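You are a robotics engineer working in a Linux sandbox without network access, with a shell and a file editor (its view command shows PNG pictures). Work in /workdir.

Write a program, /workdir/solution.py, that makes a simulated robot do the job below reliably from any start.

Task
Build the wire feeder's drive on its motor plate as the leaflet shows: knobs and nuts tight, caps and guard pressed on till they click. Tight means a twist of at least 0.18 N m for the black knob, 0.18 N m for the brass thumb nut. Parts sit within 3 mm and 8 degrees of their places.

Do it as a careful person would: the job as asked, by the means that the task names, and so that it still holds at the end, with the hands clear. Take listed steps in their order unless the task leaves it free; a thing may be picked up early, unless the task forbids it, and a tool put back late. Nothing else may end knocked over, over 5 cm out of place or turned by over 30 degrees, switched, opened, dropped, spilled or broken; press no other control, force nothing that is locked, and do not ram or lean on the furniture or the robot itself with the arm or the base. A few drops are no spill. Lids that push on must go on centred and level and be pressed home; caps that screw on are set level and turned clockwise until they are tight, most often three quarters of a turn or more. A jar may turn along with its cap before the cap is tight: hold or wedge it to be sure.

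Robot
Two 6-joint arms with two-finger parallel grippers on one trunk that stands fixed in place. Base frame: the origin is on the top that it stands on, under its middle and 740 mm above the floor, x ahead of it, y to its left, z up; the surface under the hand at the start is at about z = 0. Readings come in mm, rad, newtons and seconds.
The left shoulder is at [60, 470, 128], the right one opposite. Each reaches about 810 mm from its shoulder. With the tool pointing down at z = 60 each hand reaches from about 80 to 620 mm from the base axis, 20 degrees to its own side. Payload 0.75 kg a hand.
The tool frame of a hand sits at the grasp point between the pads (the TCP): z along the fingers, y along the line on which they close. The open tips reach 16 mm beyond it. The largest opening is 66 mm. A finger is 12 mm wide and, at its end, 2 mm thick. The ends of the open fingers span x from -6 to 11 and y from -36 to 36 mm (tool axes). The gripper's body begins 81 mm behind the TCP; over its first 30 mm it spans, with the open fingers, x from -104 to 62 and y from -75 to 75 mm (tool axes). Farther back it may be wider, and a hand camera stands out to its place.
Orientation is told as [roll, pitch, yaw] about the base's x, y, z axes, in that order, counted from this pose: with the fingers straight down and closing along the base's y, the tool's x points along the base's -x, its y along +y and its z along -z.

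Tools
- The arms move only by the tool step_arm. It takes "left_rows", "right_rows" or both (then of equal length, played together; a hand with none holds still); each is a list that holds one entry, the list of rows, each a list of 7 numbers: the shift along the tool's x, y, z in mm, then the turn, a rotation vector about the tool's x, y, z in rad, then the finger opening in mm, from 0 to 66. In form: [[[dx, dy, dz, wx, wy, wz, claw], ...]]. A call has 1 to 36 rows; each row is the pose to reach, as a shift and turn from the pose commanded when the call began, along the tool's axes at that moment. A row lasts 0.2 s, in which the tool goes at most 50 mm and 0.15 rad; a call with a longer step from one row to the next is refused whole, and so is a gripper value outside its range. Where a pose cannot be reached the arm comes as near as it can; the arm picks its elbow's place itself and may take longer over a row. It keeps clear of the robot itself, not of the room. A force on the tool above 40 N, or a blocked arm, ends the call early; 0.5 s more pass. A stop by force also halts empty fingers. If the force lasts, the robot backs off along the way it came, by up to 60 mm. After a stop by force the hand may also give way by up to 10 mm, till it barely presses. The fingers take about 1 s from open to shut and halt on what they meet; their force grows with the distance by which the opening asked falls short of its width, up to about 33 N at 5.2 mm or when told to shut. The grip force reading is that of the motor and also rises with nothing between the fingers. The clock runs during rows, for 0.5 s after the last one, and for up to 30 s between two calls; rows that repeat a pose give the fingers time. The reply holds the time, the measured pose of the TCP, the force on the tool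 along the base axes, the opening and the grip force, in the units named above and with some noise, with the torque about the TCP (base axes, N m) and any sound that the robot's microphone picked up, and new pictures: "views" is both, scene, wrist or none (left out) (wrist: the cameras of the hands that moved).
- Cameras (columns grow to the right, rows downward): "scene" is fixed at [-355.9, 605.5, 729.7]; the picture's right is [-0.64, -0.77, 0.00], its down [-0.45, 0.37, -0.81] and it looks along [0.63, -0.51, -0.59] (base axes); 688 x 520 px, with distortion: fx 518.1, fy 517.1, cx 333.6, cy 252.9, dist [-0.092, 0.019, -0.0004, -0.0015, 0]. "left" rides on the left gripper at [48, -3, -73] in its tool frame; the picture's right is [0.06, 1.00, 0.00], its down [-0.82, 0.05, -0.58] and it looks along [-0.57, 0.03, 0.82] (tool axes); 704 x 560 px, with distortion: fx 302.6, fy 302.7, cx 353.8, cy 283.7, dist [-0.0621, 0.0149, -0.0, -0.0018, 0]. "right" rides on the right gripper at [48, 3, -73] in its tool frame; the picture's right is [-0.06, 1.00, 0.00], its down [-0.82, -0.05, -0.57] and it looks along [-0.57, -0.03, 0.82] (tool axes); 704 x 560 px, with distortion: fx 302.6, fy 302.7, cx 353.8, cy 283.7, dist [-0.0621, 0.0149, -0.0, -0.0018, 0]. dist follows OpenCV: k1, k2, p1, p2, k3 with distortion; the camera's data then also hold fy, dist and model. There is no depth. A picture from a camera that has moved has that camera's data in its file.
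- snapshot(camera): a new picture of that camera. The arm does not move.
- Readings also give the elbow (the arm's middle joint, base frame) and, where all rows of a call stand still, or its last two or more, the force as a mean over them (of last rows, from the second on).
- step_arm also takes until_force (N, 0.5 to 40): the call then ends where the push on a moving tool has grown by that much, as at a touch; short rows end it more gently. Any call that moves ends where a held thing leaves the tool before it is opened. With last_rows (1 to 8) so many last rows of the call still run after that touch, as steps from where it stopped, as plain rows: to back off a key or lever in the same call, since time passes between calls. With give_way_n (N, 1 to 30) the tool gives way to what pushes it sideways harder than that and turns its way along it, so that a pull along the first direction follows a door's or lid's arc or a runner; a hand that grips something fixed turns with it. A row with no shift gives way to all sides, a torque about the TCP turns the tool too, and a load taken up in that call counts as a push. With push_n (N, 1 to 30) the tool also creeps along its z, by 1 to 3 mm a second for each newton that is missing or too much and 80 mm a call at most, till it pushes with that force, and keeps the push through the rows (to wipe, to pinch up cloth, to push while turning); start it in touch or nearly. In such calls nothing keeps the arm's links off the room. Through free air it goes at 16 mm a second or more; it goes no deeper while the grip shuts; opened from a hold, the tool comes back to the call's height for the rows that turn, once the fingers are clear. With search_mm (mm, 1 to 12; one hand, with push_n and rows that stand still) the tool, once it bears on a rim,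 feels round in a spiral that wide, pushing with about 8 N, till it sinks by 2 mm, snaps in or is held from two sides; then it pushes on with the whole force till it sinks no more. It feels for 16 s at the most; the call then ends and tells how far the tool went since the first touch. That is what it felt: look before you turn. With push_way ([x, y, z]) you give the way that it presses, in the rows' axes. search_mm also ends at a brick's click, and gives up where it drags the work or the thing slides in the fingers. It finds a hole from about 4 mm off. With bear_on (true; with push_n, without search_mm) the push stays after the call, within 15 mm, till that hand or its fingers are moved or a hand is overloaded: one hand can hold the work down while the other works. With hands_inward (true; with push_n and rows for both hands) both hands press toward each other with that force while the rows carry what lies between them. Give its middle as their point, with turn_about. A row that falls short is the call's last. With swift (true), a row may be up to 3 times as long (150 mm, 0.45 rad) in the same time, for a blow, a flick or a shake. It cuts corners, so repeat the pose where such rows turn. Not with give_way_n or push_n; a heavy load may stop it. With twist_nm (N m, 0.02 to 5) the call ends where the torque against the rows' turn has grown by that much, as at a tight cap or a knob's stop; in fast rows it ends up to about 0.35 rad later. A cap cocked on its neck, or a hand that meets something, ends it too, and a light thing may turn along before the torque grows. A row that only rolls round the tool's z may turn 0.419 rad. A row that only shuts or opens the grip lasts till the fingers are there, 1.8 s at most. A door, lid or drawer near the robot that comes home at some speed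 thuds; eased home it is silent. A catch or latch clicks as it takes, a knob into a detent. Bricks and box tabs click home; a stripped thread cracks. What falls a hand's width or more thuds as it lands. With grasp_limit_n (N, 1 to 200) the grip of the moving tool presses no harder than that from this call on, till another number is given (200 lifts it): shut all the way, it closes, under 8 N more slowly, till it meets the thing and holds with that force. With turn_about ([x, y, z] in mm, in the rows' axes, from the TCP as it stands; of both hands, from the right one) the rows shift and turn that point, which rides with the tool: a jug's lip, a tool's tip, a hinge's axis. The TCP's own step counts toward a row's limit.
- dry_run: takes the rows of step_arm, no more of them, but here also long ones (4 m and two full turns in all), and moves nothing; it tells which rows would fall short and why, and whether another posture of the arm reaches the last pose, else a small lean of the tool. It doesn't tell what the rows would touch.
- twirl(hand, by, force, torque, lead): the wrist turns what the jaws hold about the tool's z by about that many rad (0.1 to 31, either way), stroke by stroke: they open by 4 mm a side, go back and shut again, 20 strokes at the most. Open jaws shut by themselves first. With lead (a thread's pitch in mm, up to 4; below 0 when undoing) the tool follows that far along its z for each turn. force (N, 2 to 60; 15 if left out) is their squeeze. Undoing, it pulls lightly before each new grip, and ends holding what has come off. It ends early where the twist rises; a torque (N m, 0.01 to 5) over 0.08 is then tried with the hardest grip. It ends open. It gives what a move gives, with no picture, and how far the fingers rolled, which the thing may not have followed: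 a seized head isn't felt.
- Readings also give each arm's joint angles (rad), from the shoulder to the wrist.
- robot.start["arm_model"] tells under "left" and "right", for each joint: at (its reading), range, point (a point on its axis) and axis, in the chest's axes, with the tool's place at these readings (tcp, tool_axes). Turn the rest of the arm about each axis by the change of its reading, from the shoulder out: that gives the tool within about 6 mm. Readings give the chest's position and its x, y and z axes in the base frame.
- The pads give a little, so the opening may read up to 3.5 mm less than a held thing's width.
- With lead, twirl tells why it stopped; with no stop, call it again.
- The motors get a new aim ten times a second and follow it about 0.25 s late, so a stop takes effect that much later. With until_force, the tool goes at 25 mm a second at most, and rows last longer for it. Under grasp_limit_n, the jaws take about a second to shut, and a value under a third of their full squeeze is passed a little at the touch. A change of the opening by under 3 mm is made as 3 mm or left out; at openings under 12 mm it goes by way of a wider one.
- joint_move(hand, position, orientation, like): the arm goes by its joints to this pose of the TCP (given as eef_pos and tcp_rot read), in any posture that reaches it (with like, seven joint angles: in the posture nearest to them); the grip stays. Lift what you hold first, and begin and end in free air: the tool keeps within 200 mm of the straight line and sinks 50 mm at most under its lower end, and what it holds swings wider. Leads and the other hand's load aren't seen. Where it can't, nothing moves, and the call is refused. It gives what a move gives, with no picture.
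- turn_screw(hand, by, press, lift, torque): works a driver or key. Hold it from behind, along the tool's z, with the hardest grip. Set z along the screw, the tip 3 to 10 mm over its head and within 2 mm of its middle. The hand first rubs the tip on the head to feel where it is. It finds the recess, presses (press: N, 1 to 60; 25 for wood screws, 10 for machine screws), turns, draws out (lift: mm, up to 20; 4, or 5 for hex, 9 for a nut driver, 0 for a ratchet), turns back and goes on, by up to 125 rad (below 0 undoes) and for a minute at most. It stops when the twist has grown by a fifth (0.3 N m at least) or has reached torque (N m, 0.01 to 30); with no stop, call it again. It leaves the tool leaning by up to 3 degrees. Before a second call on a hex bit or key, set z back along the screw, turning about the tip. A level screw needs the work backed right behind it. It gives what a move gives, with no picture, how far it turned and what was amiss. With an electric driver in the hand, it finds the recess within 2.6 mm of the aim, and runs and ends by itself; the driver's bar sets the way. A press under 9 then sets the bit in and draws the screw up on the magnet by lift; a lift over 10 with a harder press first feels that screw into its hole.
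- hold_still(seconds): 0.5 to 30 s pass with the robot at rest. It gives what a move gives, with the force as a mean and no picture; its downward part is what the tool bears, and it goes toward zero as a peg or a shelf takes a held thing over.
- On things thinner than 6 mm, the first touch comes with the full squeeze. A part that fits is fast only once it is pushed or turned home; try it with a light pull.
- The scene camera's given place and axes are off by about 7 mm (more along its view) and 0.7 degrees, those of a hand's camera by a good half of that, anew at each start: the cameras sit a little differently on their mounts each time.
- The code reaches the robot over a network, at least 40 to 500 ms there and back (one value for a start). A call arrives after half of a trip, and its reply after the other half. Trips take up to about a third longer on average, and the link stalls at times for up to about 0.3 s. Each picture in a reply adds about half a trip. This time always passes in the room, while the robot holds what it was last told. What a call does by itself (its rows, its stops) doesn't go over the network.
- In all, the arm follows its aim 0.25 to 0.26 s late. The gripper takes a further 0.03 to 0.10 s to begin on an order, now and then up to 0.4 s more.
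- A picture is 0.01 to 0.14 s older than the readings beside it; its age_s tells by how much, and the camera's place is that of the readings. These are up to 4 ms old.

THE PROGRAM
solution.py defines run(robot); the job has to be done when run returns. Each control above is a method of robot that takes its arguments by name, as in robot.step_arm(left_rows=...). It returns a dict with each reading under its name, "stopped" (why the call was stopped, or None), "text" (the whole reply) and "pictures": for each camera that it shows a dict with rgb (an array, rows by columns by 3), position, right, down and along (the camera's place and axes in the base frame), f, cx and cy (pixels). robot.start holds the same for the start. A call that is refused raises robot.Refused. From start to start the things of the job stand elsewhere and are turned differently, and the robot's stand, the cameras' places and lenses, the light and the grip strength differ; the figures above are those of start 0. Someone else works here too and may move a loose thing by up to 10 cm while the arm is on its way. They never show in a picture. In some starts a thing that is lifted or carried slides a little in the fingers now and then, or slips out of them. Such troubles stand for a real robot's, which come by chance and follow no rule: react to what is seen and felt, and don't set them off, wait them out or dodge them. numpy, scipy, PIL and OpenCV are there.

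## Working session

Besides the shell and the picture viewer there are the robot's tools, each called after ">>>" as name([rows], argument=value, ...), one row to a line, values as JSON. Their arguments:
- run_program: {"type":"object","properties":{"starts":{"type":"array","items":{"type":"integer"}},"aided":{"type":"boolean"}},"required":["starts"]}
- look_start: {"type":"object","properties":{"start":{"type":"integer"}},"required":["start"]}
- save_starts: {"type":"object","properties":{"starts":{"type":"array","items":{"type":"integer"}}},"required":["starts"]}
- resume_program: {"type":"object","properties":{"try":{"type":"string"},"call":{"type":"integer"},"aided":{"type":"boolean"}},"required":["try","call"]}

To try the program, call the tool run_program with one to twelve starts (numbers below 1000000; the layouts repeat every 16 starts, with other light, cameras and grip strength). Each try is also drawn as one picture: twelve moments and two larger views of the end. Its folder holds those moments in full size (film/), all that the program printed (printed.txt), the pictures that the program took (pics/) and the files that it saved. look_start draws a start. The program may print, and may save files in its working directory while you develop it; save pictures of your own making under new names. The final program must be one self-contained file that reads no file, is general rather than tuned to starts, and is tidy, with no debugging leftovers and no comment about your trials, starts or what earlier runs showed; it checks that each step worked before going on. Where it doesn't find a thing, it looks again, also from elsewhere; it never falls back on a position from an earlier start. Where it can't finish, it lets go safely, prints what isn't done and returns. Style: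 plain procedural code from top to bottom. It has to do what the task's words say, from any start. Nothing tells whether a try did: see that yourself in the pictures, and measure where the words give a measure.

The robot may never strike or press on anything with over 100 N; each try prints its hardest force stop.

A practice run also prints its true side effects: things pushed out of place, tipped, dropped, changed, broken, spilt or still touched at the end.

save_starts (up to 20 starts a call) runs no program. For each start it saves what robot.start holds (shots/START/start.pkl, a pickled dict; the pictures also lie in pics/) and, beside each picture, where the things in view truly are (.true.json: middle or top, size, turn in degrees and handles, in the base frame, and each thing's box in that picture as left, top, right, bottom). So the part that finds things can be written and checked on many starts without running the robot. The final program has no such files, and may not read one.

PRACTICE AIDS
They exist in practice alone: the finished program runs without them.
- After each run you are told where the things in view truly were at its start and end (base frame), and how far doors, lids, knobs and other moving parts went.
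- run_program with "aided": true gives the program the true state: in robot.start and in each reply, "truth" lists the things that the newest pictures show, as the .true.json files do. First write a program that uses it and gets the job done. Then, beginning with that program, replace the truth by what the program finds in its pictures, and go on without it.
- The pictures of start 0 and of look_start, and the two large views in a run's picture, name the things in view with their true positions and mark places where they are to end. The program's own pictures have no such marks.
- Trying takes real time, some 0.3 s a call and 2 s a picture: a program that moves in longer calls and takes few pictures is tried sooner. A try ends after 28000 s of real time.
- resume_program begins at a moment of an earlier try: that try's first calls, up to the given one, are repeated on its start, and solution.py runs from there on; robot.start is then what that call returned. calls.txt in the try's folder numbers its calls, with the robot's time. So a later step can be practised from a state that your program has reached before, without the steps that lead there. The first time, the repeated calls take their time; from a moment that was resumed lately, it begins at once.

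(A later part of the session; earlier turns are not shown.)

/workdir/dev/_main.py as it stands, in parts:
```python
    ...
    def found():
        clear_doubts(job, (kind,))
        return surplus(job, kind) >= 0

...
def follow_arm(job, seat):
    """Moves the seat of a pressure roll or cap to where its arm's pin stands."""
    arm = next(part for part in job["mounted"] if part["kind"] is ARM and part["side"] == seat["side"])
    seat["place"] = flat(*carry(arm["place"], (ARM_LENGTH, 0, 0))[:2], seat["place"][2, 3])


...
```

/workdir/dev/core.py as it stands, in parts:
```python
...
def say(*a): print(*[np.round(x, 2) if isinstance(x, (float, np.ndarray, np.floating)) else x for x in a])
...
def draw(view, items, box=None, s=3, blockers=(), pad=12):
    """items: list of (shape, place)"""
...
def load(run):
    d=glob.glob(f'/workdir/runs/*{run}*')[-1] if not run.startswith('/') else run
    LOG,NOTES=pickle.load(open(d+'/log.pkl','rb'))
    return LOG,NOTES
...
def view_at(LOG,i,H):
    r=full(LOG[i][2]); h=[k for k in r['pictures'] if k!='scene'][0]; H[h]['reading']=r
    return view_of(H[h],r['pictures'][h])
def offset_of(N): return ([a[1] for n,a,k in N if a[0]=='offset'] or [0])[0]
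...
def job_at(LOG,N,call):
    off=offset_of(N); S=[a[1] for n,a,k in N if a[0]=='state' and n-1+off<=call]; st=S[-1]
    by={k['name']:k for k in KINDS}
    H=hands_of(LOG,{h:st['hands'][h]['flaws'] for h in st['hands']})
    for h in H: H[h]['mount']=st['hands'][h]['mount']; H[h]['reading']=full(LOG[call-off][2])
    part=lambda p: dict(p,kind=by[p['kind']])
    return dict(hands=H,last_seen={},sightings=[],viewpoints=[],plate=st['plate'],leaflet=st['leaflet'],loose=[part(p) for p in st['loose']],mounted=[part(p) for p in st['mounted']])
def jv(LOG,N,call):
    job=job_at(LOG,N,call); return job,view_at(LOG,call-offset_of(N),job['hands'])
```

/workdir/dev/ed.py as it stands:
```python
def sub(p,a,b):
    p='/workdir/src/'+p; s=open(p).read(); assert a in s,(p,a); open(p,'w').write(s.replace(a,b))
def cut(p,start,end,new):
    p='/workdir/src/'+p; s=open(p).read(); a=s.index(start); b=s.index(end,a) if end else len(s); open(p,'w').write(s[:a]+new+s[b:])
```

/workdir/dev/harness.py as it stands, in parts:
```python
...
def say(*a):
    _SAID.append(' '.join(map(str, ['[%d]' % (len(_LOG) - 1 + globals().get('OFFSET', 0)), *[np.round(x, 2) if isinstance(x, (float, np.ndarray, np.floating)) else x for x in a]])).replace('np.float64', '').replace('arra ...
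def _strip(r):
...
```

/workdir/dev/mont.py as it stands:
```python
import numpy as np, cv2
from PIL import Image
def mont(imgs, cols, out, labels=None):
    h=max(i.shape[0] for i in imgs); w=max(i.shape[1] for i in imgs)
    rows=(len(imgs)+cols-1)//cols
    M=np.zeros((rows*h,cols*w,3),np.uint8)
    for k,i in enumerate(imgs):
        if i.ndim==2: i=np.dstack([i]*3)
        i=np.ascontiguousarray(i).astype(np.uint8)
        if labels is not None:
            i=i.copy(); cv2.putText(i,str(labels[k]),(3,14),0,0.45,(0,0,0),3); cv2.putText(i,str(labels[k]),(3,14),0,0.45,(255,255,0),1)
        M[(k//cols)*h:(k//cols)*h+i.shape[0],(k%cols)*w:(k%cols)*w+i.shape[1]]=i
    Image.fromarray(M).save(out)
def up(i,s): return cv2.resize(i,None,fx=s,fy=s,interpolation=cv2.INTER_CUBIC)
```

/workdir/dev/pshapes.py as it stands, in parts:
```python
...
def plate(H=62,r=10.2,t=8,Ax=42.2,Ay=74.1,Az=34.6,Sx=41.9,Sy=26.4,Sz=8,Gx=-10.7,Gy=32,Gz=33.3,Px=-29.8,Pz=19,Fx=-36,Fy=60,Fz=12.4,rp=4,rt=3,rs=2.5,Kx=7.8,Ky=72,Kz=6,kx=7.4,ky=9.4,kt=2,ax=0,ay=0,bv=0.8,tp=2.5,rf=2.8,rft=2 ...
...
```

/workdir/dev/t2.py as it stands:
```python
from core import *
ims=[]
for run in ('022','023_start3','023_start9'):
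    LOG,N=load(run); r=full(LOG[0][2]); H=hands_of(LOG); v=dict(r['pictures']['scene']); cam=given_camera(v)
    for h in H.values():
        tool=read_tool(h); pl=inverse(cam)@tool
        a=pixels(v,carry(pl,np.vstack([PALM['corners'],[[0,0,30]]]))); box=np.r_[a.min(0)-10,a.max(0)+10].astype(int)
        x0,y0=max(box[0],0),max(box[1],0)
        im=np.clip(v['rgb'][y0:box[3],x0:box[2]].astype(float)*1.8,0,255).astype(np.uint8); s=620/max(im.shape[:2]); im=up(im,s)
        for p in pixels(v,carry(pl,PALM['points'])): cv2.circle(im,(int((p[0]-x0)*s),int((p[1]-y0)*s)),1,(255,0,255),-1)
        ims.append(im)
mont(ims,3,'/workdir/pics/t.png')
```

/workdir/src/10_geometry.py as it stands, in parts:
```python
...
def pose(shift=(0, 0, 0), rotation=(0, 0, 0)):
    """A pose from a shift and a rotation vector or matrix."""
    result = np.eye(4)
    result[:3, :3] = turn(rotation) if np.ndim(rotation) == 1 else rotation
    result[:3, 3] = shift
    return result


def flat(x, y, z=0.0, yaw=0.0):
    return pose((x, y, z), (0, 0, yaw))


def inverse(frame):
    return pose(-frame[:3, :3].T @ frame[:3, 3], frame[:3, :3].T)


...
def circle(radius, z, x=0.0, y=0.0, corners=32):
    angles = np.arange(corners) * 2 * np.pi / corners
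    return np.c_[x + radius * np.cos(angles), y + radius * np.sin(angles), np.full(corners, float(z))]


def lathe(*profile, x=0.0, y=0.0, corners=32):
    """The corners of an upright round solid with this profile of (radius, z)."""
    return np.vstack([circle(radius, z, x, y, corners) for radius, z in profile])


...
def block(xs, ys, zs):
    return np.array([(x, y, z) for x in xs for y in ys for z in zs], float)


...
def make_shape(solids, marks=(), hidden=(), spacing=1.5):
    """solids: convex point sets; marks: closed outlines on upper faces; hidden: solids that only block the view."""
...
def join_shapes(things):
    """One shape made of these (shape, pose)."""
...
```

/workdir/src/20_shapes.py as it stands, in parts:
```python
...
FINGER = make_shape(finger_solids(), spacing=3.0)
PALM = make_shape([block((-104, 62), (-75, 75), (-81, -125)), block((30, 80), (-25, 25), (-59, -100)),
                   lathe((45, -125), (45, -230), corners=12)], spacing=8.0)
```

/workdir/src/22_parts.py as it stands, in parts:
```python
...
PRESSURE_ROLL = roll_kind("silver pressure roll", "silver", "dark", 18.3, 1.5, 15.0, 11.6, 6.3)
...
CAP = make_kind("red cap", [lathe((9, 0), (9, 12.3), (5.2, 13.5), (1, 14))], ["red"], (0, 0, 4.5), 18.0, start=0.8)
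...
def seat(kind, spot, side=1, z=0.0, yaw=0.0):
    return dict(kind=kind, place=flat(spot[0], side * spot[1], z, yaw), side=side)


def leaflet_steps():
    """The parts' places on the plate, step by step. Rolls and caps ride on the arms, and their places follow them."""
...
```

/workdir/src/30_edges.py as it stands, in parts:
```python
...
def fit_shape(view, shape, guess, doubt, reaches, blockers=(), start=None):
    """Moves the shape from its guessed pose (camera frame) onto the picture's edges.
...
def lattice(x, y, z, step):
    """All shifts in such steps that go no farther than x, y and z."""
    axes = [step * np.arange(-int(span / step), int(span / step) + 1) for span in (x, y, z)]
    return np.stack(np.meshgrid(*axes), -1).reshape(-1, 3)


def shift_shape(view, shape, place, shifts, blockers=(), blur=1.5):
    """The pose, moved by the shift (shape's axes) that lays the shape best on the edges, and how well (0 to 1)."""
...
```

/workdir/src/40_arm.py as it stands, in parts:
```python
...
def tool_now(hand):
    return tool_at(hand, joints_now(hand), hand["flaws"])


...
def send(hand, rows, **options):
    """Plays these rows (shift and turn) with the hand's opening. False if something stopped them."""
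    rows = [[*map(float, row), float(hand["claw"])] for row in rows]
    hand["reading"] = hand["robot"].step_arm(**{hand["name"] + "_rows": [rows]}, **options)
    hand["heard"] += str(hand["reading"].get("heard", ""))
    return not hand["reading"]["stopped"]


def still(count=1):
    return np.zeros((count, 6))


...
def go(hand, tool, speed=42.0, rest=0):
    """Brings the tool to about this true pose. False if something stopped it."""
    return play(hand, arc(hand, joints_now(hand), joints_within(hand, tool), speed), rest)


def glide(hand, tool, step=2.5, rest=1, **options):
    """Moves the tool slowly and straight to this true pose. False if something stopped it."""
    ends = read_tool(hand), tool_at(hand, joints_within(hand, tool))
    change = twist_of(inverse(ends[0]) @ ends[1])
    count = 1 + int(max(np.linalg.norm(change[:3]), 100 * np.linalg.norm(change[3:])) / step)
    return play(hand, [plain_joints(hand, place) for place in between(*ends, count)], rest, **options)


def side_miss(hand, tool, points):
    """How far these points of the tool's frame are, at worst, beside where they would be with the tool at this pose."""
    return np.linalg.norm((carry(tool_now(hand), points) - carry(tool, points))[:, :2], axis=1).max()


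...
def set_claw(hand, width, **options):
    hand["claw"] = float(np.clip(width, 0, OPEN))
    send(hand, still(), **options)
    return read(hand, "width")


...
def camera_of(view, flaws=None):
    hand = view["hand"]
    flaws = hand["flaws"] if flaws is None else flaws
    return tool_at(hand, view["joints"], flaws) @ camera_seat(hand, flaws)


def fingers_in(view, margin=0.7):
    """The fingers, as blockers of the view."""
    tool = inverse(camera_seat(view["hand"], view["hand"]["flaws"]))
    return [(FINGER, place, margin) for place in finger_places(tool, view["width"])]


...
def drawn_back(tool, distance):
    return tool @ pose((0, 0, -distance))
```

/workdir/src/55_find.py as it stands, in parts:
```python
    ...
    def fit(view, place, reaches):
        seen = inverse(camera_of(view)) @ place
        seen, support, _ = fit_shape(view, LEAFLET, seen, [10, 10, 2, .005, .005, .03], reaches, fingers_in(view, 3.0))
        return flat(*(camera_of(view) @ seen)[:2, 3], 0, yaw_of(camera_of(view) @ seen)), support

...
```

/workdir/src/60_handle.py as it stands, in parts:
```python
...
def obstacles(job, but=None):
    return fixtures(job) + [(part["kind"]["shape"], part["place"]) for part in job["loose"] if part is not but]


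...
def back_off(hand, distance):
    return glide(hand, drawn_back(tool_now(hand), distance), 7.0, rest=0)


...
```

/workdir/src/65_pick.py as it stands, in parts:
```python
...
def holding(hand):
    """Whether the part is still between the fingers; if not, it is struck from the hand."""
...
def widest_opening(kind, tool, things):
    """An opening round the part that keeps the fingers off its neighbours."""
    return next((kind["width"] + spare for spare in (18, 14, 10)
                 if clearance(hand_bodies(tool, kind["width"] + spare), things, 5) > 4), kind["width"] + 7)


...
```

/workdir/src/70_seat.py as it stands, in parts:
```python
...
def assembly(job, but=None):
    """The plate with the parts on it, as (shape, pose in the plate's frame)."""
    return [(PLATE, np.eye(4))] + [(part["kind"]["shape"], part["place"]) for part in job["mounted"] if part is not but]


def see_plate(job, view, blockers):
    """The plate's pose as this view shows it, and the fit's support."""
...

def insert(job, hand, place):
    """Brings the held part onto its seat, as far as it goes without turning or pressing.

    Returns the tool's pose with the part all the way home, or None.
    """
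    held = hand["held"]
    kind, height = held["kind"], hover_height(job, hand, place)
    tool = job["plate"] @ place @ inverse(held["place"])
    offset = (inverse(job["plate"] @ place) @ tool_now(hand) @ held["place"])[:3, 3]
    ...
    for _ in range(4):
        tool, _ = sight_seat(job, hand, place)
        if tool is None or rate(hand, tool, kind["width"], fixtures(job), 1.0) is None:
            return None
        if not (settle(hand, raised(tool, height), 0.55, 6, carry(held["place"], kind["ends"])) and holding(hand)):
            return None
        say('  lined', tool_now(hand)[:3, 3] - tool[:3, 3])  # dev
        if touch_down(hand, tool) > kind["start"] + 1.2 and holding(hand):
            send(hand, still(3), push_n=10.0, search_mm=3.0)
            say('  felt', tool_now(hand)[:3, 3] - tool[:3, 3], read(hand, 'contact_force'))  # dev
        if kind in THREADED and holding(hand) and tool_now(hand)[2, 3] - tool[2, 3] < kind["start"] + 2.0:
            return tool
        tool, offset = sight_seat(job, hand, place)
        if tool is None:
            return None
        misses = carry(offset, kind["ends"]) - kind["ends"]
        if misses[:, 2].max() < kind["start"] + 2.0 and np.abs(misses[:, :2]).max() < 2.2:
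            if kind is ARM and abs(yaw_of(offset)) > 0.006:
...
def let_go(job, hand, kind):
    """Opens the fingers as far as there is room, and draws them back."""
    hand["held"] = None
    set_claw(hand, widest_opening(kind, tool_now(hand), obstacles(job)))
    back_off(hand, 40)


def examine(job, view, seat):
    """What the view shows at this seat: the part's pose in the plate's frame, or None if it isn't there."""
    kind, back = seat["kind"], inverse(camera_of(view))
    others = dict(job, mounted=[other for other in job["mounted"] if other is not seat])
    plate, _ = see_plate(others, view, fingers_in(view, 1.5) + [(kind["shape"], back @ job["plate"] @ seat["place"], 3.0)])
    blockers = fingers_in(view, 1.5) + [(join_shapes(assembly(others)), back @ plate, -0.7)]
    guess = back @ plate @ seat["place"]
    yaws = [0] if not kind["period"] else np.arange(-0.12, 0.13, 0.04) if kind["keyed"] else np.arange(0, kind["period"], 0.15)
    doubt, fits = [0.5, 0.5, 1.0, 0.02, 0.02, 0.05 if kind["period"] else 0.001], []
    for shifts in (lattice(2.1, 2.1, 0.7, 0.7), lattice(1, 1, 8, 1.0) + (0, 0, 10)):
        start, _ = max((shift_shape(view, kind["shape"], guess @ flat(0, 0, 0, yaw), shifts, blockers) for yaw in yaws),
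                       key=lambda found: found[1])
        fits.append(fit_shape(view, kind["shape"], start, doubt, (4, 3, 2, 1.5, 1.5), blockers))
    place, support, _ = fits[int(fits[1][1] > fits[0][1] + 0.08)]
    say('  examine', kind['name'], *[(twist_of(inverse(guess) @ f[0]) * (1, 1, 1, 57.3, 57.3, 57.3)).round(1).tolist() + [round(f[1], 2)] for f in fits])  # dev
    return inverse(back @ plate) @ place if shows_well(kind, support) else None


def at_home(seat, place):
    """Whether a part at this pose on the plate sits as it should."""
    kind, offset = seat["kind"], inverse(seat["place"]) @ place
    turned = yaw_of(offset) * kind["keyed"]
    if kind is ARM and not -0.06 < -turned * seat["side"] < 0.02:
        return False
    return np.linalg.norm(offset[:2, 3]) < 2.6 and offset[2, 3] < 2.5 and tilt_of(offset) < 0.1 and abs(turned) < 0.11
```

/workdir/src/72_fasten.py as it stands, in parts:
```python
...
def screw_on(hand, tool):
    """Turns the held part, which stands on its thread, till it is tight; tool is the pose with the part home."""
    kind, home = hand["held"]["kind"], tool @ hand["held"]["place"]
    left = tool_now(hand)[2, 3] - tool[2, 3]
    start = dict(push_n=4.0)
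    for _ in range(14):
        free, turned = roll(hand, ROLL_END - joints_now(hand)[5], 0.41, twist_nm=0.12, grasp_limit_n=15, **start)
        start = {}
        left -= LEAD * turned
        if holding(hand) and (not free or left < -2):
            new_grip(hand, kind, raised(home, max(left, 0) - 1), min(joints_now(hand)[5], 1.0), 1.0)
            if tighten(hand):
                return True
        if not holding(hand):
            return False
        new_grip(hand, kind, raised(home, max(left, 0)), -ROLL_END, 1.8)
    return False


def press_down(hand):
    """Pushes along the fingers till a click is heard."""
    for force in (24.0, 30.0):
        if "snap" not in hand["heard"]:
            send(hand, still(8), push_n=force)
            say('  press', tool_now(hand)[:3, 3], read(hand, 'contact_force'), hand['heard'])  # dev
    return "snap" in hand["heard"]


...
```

```bash
cd /workdir/dev && cat > /tmp/e1.py <<'EOF'
from ed import *
cut('70_seat.py','    doubt, fits = [0.5','    say(\'  examine\'','''    doubt = [0.5, 0.5, 1.0, 0.02, 0.02, 0.05 if kind["period"] else 0.001]

    def best_fit(places, shifts):
        start, _ = max((shift_shape(view, kind["shape"], place, shifts, blockers) for place in places), key=lambda found: found[1])
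        return fit_shape(view, kind["shape"], start, doubt, (4, 3, 2, 1.5, 1.5), blockers)

    turned = [guess @ flat(0, 0, 0, yaw) for yaw in yaws]
    cocked = [guess @ pose((0, 0, 5), tilt) for tilt in np.vstack([circle(0.13, 0, corners=8), circle(0.26, 0, corners=12)])]
    fits = [best_fit(turned, lattice(2.1, 2.1, 0.7, 0.7)), best_fit(turned, lattice(1, 1, 8, 1.0) + (0, 0, 10)),
            best_fit(cocked, lattice(3, 3, 4, 1.0))]
    place, support, _ = fits[np.argmax([fit[1] for fit in fits] + np.array([0.08, 0, 0]))]
''')
EOF
python3 /tmp/e1.py 2>&1 || (cp /tmp/e1.py e1.py && python3 e1.py; rm e1.py)
cat > t1.py <<'EOF'
from core import *
import re
for run in sys.argv[1:]:
    LOG,N=load(run); d=glob.glob(f'/workdir/runs/*{run}*')[-1]
    for l in open(d+'/said.txt'):
        m=re.match(r'\[(\d+)\]\s+examine',l)
        if not m: continue
        c=int(m.group(1)); job,v=jv(LOG,N,c); seats=sum(leaflet_steps(),[]); seat=seats[len(job['mounted'])]
        if seat['kind'] in (PRESSURE_ROLL,CAP): follow_arm(job,seat)
        t=time.process_time(); print(c,end=' '); p=examine(job,v,seat)
        if p is None or not at_home(seat,p): print('   ^^^ NOT HOME', time.process_time()-t)
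EOF
python3 t1.py 023_start9 022 023_start3 | sed 's/np.float64//g; s/[()]//g' | cut -c1-190
```

```text
Traceback (most recent call last):
  File "/tmp/e1.py", line 1, in <module>
    from ed import *
ModuleNotFoundError: No module named 'ed'
82   plate [ 0.23  0.76 -0.32  0.09 -0.15 -0.19] 0.55
  examine white gear [1.5, -2.0, 0.8, -0.1, 0.1, -0.0, 0.13] [0.7, -0.9, 6.9, -0.3, -0.5, -0.0, 0.14] [-1.5, 0.4, 0.8, 5.1, 5.3, 0.0, 0.14]
   ^^^ NOT HOME 0.25210343999999996
112   plate [ 0.33  0.04 -0.47 -0.02 -0.08  0.07] 0.53
  examine brass pinion [2.1, 2.0, 0.5, 0.0, -0.0, 0.0, 0.07] [0.1, -1.2, 14.8, 0.1, 0.0, -0.0, 0.08] [-2.0, 0.9, 8.6, 0.0, 15.0, -0.0, 0.06]
   ^^^ NOT HOME 0.20387478000000003
143   plate [ 0.45  0.34 -0.18  0.26  0.13  0.1 ] 0.53
  examine black middle guide [-1.2, 2.5, -0.9, -0.2, -0.0, -5.7, 0.22] [0.1, 1.3, 1.6, -0.6, -0.1, -7.1, 0.17] [1.5, 3.0, 1.1, -0.8, -7.6, 0.0, 0.29]
   ^^^ NOT HOME 0.29106406000000007
159   plate [ 0.13  0.6  -0.05  0.04 -0.1  -0.06] 0.5
  examine blue inlet guide [2.2, 1.1, 0.8, -0.2, -0.1, -7.5, 0.15] [-0.1, -0.9, 2.5, -0.0, -0.5, 6.7, 0.18] [3.1, -0.6, 4.4, -7.7, -12.9, 0.2, 0.2]
   ^^^ NOT HOME 0.3352567499999999
188   plate [ 0.    0.98  0.3  -0.01  0.16 -0.02] 0.53
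  examine brass outlet guide [0.0, 0.0, 0.0, 0.0, -0.0, -6.9, 0.0] [0.0, 0.0, 0.0, 0.0, -0.0, -6.9, 0.0] [-0.0, 0.0, 5.0, 7.4, -0.0, -0.0, 0.0]
   ^^^ NOT HOME 0.1254830400000002
203   plate [-0.    0.55 -0.66 -0.05 -0.01  0.02] 0.54
  examine yellow drive roll [-2.5, -2.6, -2.1, 0.6, -0.5, 0.0, 0.17] [-0.6, -1.0, 1.6, 0.2, 0.4, -0.0, 0.14] [-2.1, -4.3, -0.1, -14.4, -9.2, 0.1, 0.27]
   ^^^ NOT HOME 0.36890981999999983
222   plate [ 0.2   0.78 -0.05  0.02  0.19 -0.2 ] 0.56
  examine yellow drive roll [1.2, 2.7, 0.7, -0.5, -0.2, -0.0, 0.12] [-0.0, 1.4, 15.0, -0.4, -0.0, 0.0, 0.12] [0.8, 3.8, 1.8, 13.0, 7.7, 0.0, 0.16]
   ^^^ NOT HOME 0.30134462000000006
250   plate [ 0.2  -0.07 -0.39 -0.09  0.48 -0.05] 0.58
  examine yellow drive roll [-2.4, 1.3, 0.5, 0.6, -0.9, 0.0, 0.43] [-1.8, 1.2, 1.9, -0.2, -1.5, -0.0, 0.43] [-0.1, 0.9, 2.8, 1.6, -14.3, 0.2, 0.69]
   ^^^ NOT HOME 0.3720536000000001
252   plate [ 0.66  0.4  -0.32 -0.12  0.25 -0.11] 0.58
  examine yellow drive roll [-2.1, 0.8, 2.3, 1.7, -1.5, 0.0, 0.53] [-1.8, 0.9, 2.4, 0.8, -1.5, -0.0, 0.53] [-0.2, 0.3, 4.7, 1.3, -14.6, 0.2, 0.74]
   ^^^ NOT HOME 0.3949395999999994
254   plate [ 0.65 -1.04  0.56  0.08  0.53 -0.33] 0.6
  examine yellow drive roll [-0.9, -2.2, 1.2, 0.9, -0.4, 0.0, 0.44] [-1.1, -1.0, 2.9, 0.4, 0.5, 0.0, 0.46] [0.7, -1.7, 2.7, -0.1, -14.8, -0.0, 0.74]
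   ^^^ NOT HOME 0.3747955990000005
271   plate [ 0.39 -0.03 -0.31 -0.03  0.57  0.08] 0.56
  examine black knob [-0.2, -1.2, 0.4, -0.0, 0.1, 25.9, 0.31] [-0.2, -1.7, 1.2, 0.1, 0.2, 25.8, 0.32] [0.9, -1.7, 3.8, 7.5, 12.9, 0.3, 0.35]
   ^^^ NOT HOME 0.7653636300000004
314   plate [ 0.29  0.37 -0.22 -0.01  0.14 -0.16] 0.59
  examine black knob [1.7, 2.2, -0.8, 0.2, 0.0, 9.0, 0.58] [1.0, 1.5, 2.8, -0.3, 0.6, 17.1, 0.52] [3.5, 3.1, 1.5, -0.1, -7.5, -0.6, 0.57]
   ^^^ NOT HOME 0.2803620999999996
370   plate [-0.06  0.16 -0.31  0.21  0.24  0.1 ] 0.56
  examine green pressure arm [-1.9, -2.3, 0.8, 0.0, -0.0, 7.9, 0.05] [-1.1, -0.9, 18.0, 0.0, 0.0, -7.0, 0.01] [-3.8, -3.4, 7.8, 7.5, -12.9, -0.1, 0.02]
   ^^^ NOT HOME 0.6315358699999996
387   plate [-0.85 -0.02  0.13  0.05  0.24  0.15] 0.64
  examine green pressure arm [0.0, 0.0, 0.0, -0.0, 0.0, -6.9, 0.0] [0.0, 0.0, 0.0, -0.0, 0.0, -6.9, 0.0] [0.0, 0.0, 5.0, 7.4, 0.0, -0.0, 0.0]
   ^^^ NOT HOME 0.5169950000000005
412   plate [ 0.99  0.44 -0.34  0.07  0.22 -0.03] 0.56
  examine brass thumb nut [0.0, 0.0, 0.0, 0.0, 0.0, 0.0, 0.0] [0.0, 0.0, 0.0, 0.0, 0.0, 0.0, 0.0] [-0.0, 0.0, 5.0, 7.4, 0.0, -0.0, 0.0]
   ^^^ NOT HOME 0.7395066400000001
476   plate [ 0.6   0.32  0.53 -0.47  0.95  0.1 ] 0.62
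  examine brass thumb nut [-2.1, 2.2, -1.0, -0.0, 0.1, 0.0, 0.23] [0.1, -1.1, 2.5, 0.1, 0.1, -0.0, 0.14] [-1.3, 2.0, 0.4, -12.8, -7.2, -0.0, 0.38]
   ^^^ NOT HOME 0.7769294500000008
518   plate [ 0.09  0.53 -1.06  0.01  0.17  0.16] 0.59
  examine silver pressure roll [-2.1, 2.2, 0.9, -0.0, 0.0, -0.0, 0.22] [-1.1, 1.1, 3.3, -0.1, -0.2, -0.0, 0.24] [-3.4, -1.4, 6.1, 13.0, -7.5, -0.0, 0.33]
   ^^^ NOT HOME 0.8010981279999996
543   plate [-0.9  -0.12  0.02 -0.   -0.17  0.12] 0.62
  examine silver pressure roll [-2.1, -0.8, 1.0, 0.1, -0.1, -0.0, 0.12] [-0.7, 1.2, 2.4, -0.2, 0.3, 0.0, 0.16] [-3.1, 1.2, 5.4, -12.9, -7.5, 0.0, 0.24]
   ^^^ NOT HOME 0.632775410999999
559   plate [-0.83 -0.01 -0.34  0.01  0.22  0.2 ] 0.58
  examine red cap [0.0, 0.0, 0.0, 0.0, 0.0, 0.0, 0.0] [0.0, 0.0, 0.0, 0.0, 0.0, 0.0, 0.0] [-0.0, 0.0, 5.0, 7.4, -0.0, 0.0, 0.0]
   ^^^ NOT HOME 0.7557326499999988
592   plate [ 0.49  0.57  0.46 -0.2   0.52 -0.23] 0.56
  examine red cap [-2.2, -0.5, -1.1, -0.2, 0.0, 0.0, 0.34] [-1.2, -0.8, 1.5, -0.1, -0.1, 0.0, 0.2] [-3.2, 3.8, 5.7, -13.6, -7.5, -0.0, 0.53]
   ^^^ NOT HOME 0.783528500000001
620   plate [ 1.07  0.3  -0.    0.18  0.44 -0.01] 0.55
  examine orange gear guard [0.4, -2.1, 0.2, 0.3, -0.7, 0.4, 0.24] [1.0, 1.0, 2.6, -0.3, -0.2, 0.5, 0.18] [-1.0, 1.2, 5.0, 0.1, 7.4, -0.1, 0.2]
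   ^^^ NOT HOME 1.0548658689999986Traceback (most recent call last):
  File "/workdir/dev/t1.py", line 8, in <module>
    c=int(m.group(1)); job,v=jv(LOG,N,c); seats=sum(leaflet_steps(),[]); seat=seats[len(job['mounted'])]
                                                                              ~~~~~^^^^^^^^^^^^^^^^^^^^^
IndexError: list index out of range
```

```bash
cd /workdir/dev && cat > t1.py <<'EOF'
from core import *
import re, io, contextlib
for run in sys.argv[1:]:
    LOG,N=load(run); d=glob.glob(f'/workdir/runs/*{run}*')[-1]
    for l in open(d+'/said.txt'):
        m=re.match(r'\[(\d+)\]\s+examine',l)
        if not m: continue
        c=int(m.group(1)); job=job_at(LOG,N,c-1); v=view_at(LOG,c-offset_of(N),job['hands']); seats=sum(leaflet_steps(),[]); seat=seats[len(job['mounted'])]
        if seat['kind'] in (PRESSURE_ROLL,CAP): follow_arm(job,seat)
        b=io.StringIO()
        with contextlib.redirect_stdout(b): p=examine(job,v,seat)
        print(c,seat['kind']['name'],re.findall(r'([\d.]+)\)?\]',b.getvalue().split('examine')[1]),'' if p is not None and at_home(seat,p) else 'NOT HOME')
EOF
python3 t1.py 023_start9 022 023_start3 | paste - - | cut -c1-190
```

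```text
82 white gear ['0.36', '0.35', '0.34'] 	112 white gear ['0.34', '0.34', '0.35'] 
143 brass pinion ['0.49', '0.48', '0.42'] 	159 black middle guide ['0.58', '0.52', '0.43'] 
188 blue inlet guide ['0.68', '0.61', '0.61'] 	203 brass outlet guide ['0.49', '0.48', '0.42'] 
222 yellow drive roll ['0.71', '0.7', '0.64'] 	250 yellow drive roll ['0.43', '0.43', '0.69'] NOT HOME
252 yellow drive roll ['0.53', '0.53', '0.74'] NOT HOME	254 yellow drive roll ['0.44', '0.46', '0.74'] NOT HOME
271 yellow drive roll ['0.63', '0.6', '0.5'] 	314 black knob ['0.69', '0.56', '0.59'] 
370 black knob ['0.72', '0.62', '0.68'] 	387 green pressure arm ['0.73', '0.73', '0.56'] 
412 green pressure arm ['0.78', '0.75', '0.54'] 	476 brass thumb nut ['0.69', '0.71', '0.63'] 
518 brass thumb nut ['0.72', '0.73', '0.59'] 	543 silver pressure roll ['0.75', '0.75', '0.64'] 
559 silver pressure roll ['0.77', '0.77', '0.65'] 	592 red cap ['0.81', '0.65', '0.62'] 
620 red cap ['0.78', '0.65', '0.59'] 	644 orange gear guard ['0.7', '0.68', '0.66'] 
87 white gear ['0.33', '0.32', '0.31'] 	104 white gear ['0.39', '0.34', '0.37'] 
123 brass pinion ['0.62', '0.62', '0.54'] 	143 black middle guide ['0.67', '0.68', '0.56'] 
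162 blue inlet guide ['0.61', '0.61', '0.55'] 	192 brass outlet guide ['0.57', '0.62', '0.53'] 
212 yellow drive roll ['0.81', '0.8', '0.7'] 	228 yellow drive roll ['0.73', '0.73', '0.61'] 
265 black knob ['0.69', '0.69', '0.41'] 	311 black knob ['0.54', '0.58', '0.67'] NOT HOME
331 green pressure arm ['0.74', '0.73', '0.62'] 	347 green pressure arm ['0.71', '0.7', '0.59'] 
391 brass thumb nut ['0.66', '0.65', '0.58'] 	405 brass thumb nut ['0.71', '0.76', '0.63'] 
449 brass thumb nut ['0.66', '0.7', '0.63'] 	465 brass thumb nut ['0.72', '0.72', '0.62'] 
481 silver pressure roll ['0.81', '0.8', '0.73'] 	498 silver pressure roll ['0.82', '0.84', '0.77'] 
518 red cap ['0.81', '0.58', '0.6'] 	535 red cap ['0.78', '0.59', '0.64'] 
555 orange gear guard ['0.75', '0.75', '0.67'] 	88 white gear ['0.3', '0.34', '0.3'] 
105 white gear ['0.38', '0.35', '0.32'] 	121 brass pinion ['0.58', '0.57', '0.55'] 
138 black middle guide ['0.64', '0.66', '0.57'] 	153 blue inlet guide ['0.65', '0.64', '0.49'] 
174 brass outlet guide ['0.56', '0.51', '0.53'] 	191 yellow drive roll ['0.8', '0.79', '0.71'] 
209 yellow drive roll ['0.75', '0.75', '0.66'] 	253 black knob ['0.62', '0.6', '0.56'] 
289 black knob ['0.65', '0.61', '0.57'] 	307 green pressure arm ['0.76', '0.75', '0.63'] 
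```

```bash
cd /workdir/dev && cat > t3.py <<'EOF'
from core import *
LOG,N=load('022'); c=311
job=job_at(LOG,N,c-1); v=view_at(LOG,c-offset_of(N),job['hands']); seat=sum(leaflet_steps(),[])[len(job['mounted'])]
p=examine(job,v,seat)
back=inverse(camera_of(v)); plate,_=see_plate(job,v,fingers_in(v,1.5))
bl=fingers_in(v,1.5)+[(join_shapes(assembly(job)),back@plate,-0.7)]
mont([draw(v,[(seat['kind']['shape'],back@plate@q)],s=500,blockers=bl,pad=25) for q in (p,seat['place'])],2,'/workdir/pics/t.png')
EOF
python3 t3.py
```

```text
  plate [-0.28  0.51 -0.24  0.06  0.44  0.1 ] 0.65
  examine black knob [0.7, -1.0, 1.1, -0.3, -0.2, 45.4, np.float64(0.54)] [0.9, -1.3, 2.1, -0.2, -0.2, 45.0, np.float64(0.58)] [-0.3, -2.4, 1.0, -6.8, -0.6, -3.0, np.float64(0.67)]
  plate [-0.28  0.55 -0.26  0.01  0.45  0.12] 0.52
```

View /workdir/pics/t.png

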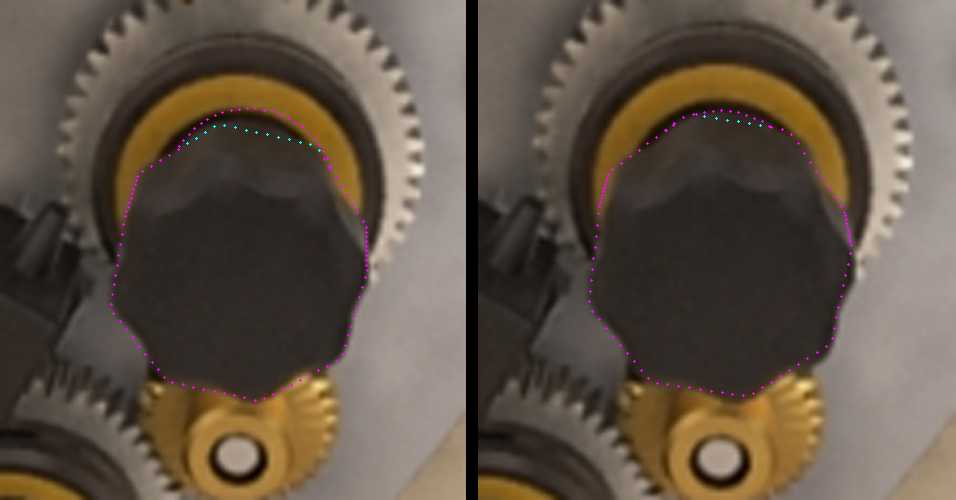

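```bash
cd /workdir/dev && cat > e1.py <<'EOF'
from ed import *
sub('70_seat.py','np.array([0.08, 0, 0])','np.array([0.08, 0, -0.07])')
sub('70_seat.py','''def insert(job''','''def relax(hand):
    """Lets the arm give way till it no longer strains at what it holds, so that it won't jump when it lets go."""
    send(hand, still(7), give_way_n=1.0)


def feel_in(hand, height):
    """Pushes the held part on, and feels round for the hole if the tool doesn't get down to this height."""
    send(hand, still(10), push_n=6.0)
    if tool_now(hand)[2, 3] > height and holding(hand):
        send(hand, still(3), push_n=10.0, search_mm=3.0)
    relax(hand)


def insert(job''')
sub('70_seat.py','''            send(hand, still(3), push_n=10.0, search_mm=3.0)
            say('  felt''','''            feel_in(hand, tool[2, 3] + kind["start"] + 1.2)
            say('  felt''')
sub('70_seat.py','''    hand["held"] = None
    set_claw(hand, widest_opening(kind, tool_now(hand), obstacles(job)))
    back_off(hand, 40)''','''    hand["held"], tool = None, tool_now(hand)
    set_claw(hand, widest_opening(kind, tool, obstacles(job)))
    if side_miss(hand, tool, [(0, 0, 16)]) > 2.5:
        say('  jumped', tool_now(hand)[:3, 3] - tool[:3, 3])  # dev
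        glide(hand, drawn_back(tool, 3))
    glide(hand, drawn_back(tool, 40), 7.0, rest=0)''')
sub('72_fasten.py','''        start = {}
''','''        if start:
            relax(hand)
        start = {}
''')
sub('72_fasten.py','''hand['heard'])  # dev
    return "snap" in hand["heard"]''','''hand['heard'])  # dev
    relax(hand)
    return "snap" in hand["heard"]''')
sub('20_shapes.py','''PALM = make_shape([block((-104, 62), (-75, 75), (-81, -125)), block((30, 80), (-25, 25), (-59, -100)),
                   lathe((45, -125), (45, -230), corners=12)], spacing=8.0)''','''PALM = make_shape([block((-36, 36), (-75, 75), (-81, -115)), block((-104, -30), (-32, 32), (-86, -155)),
                   block((30, 66), (-20, 20), (-59, -115)), lathe((45, -115), (45, -230), corners=12)], spacing=8.0)''')
EOF
python3 e1.py && python3 t2.py
```

```text
(no output)
```

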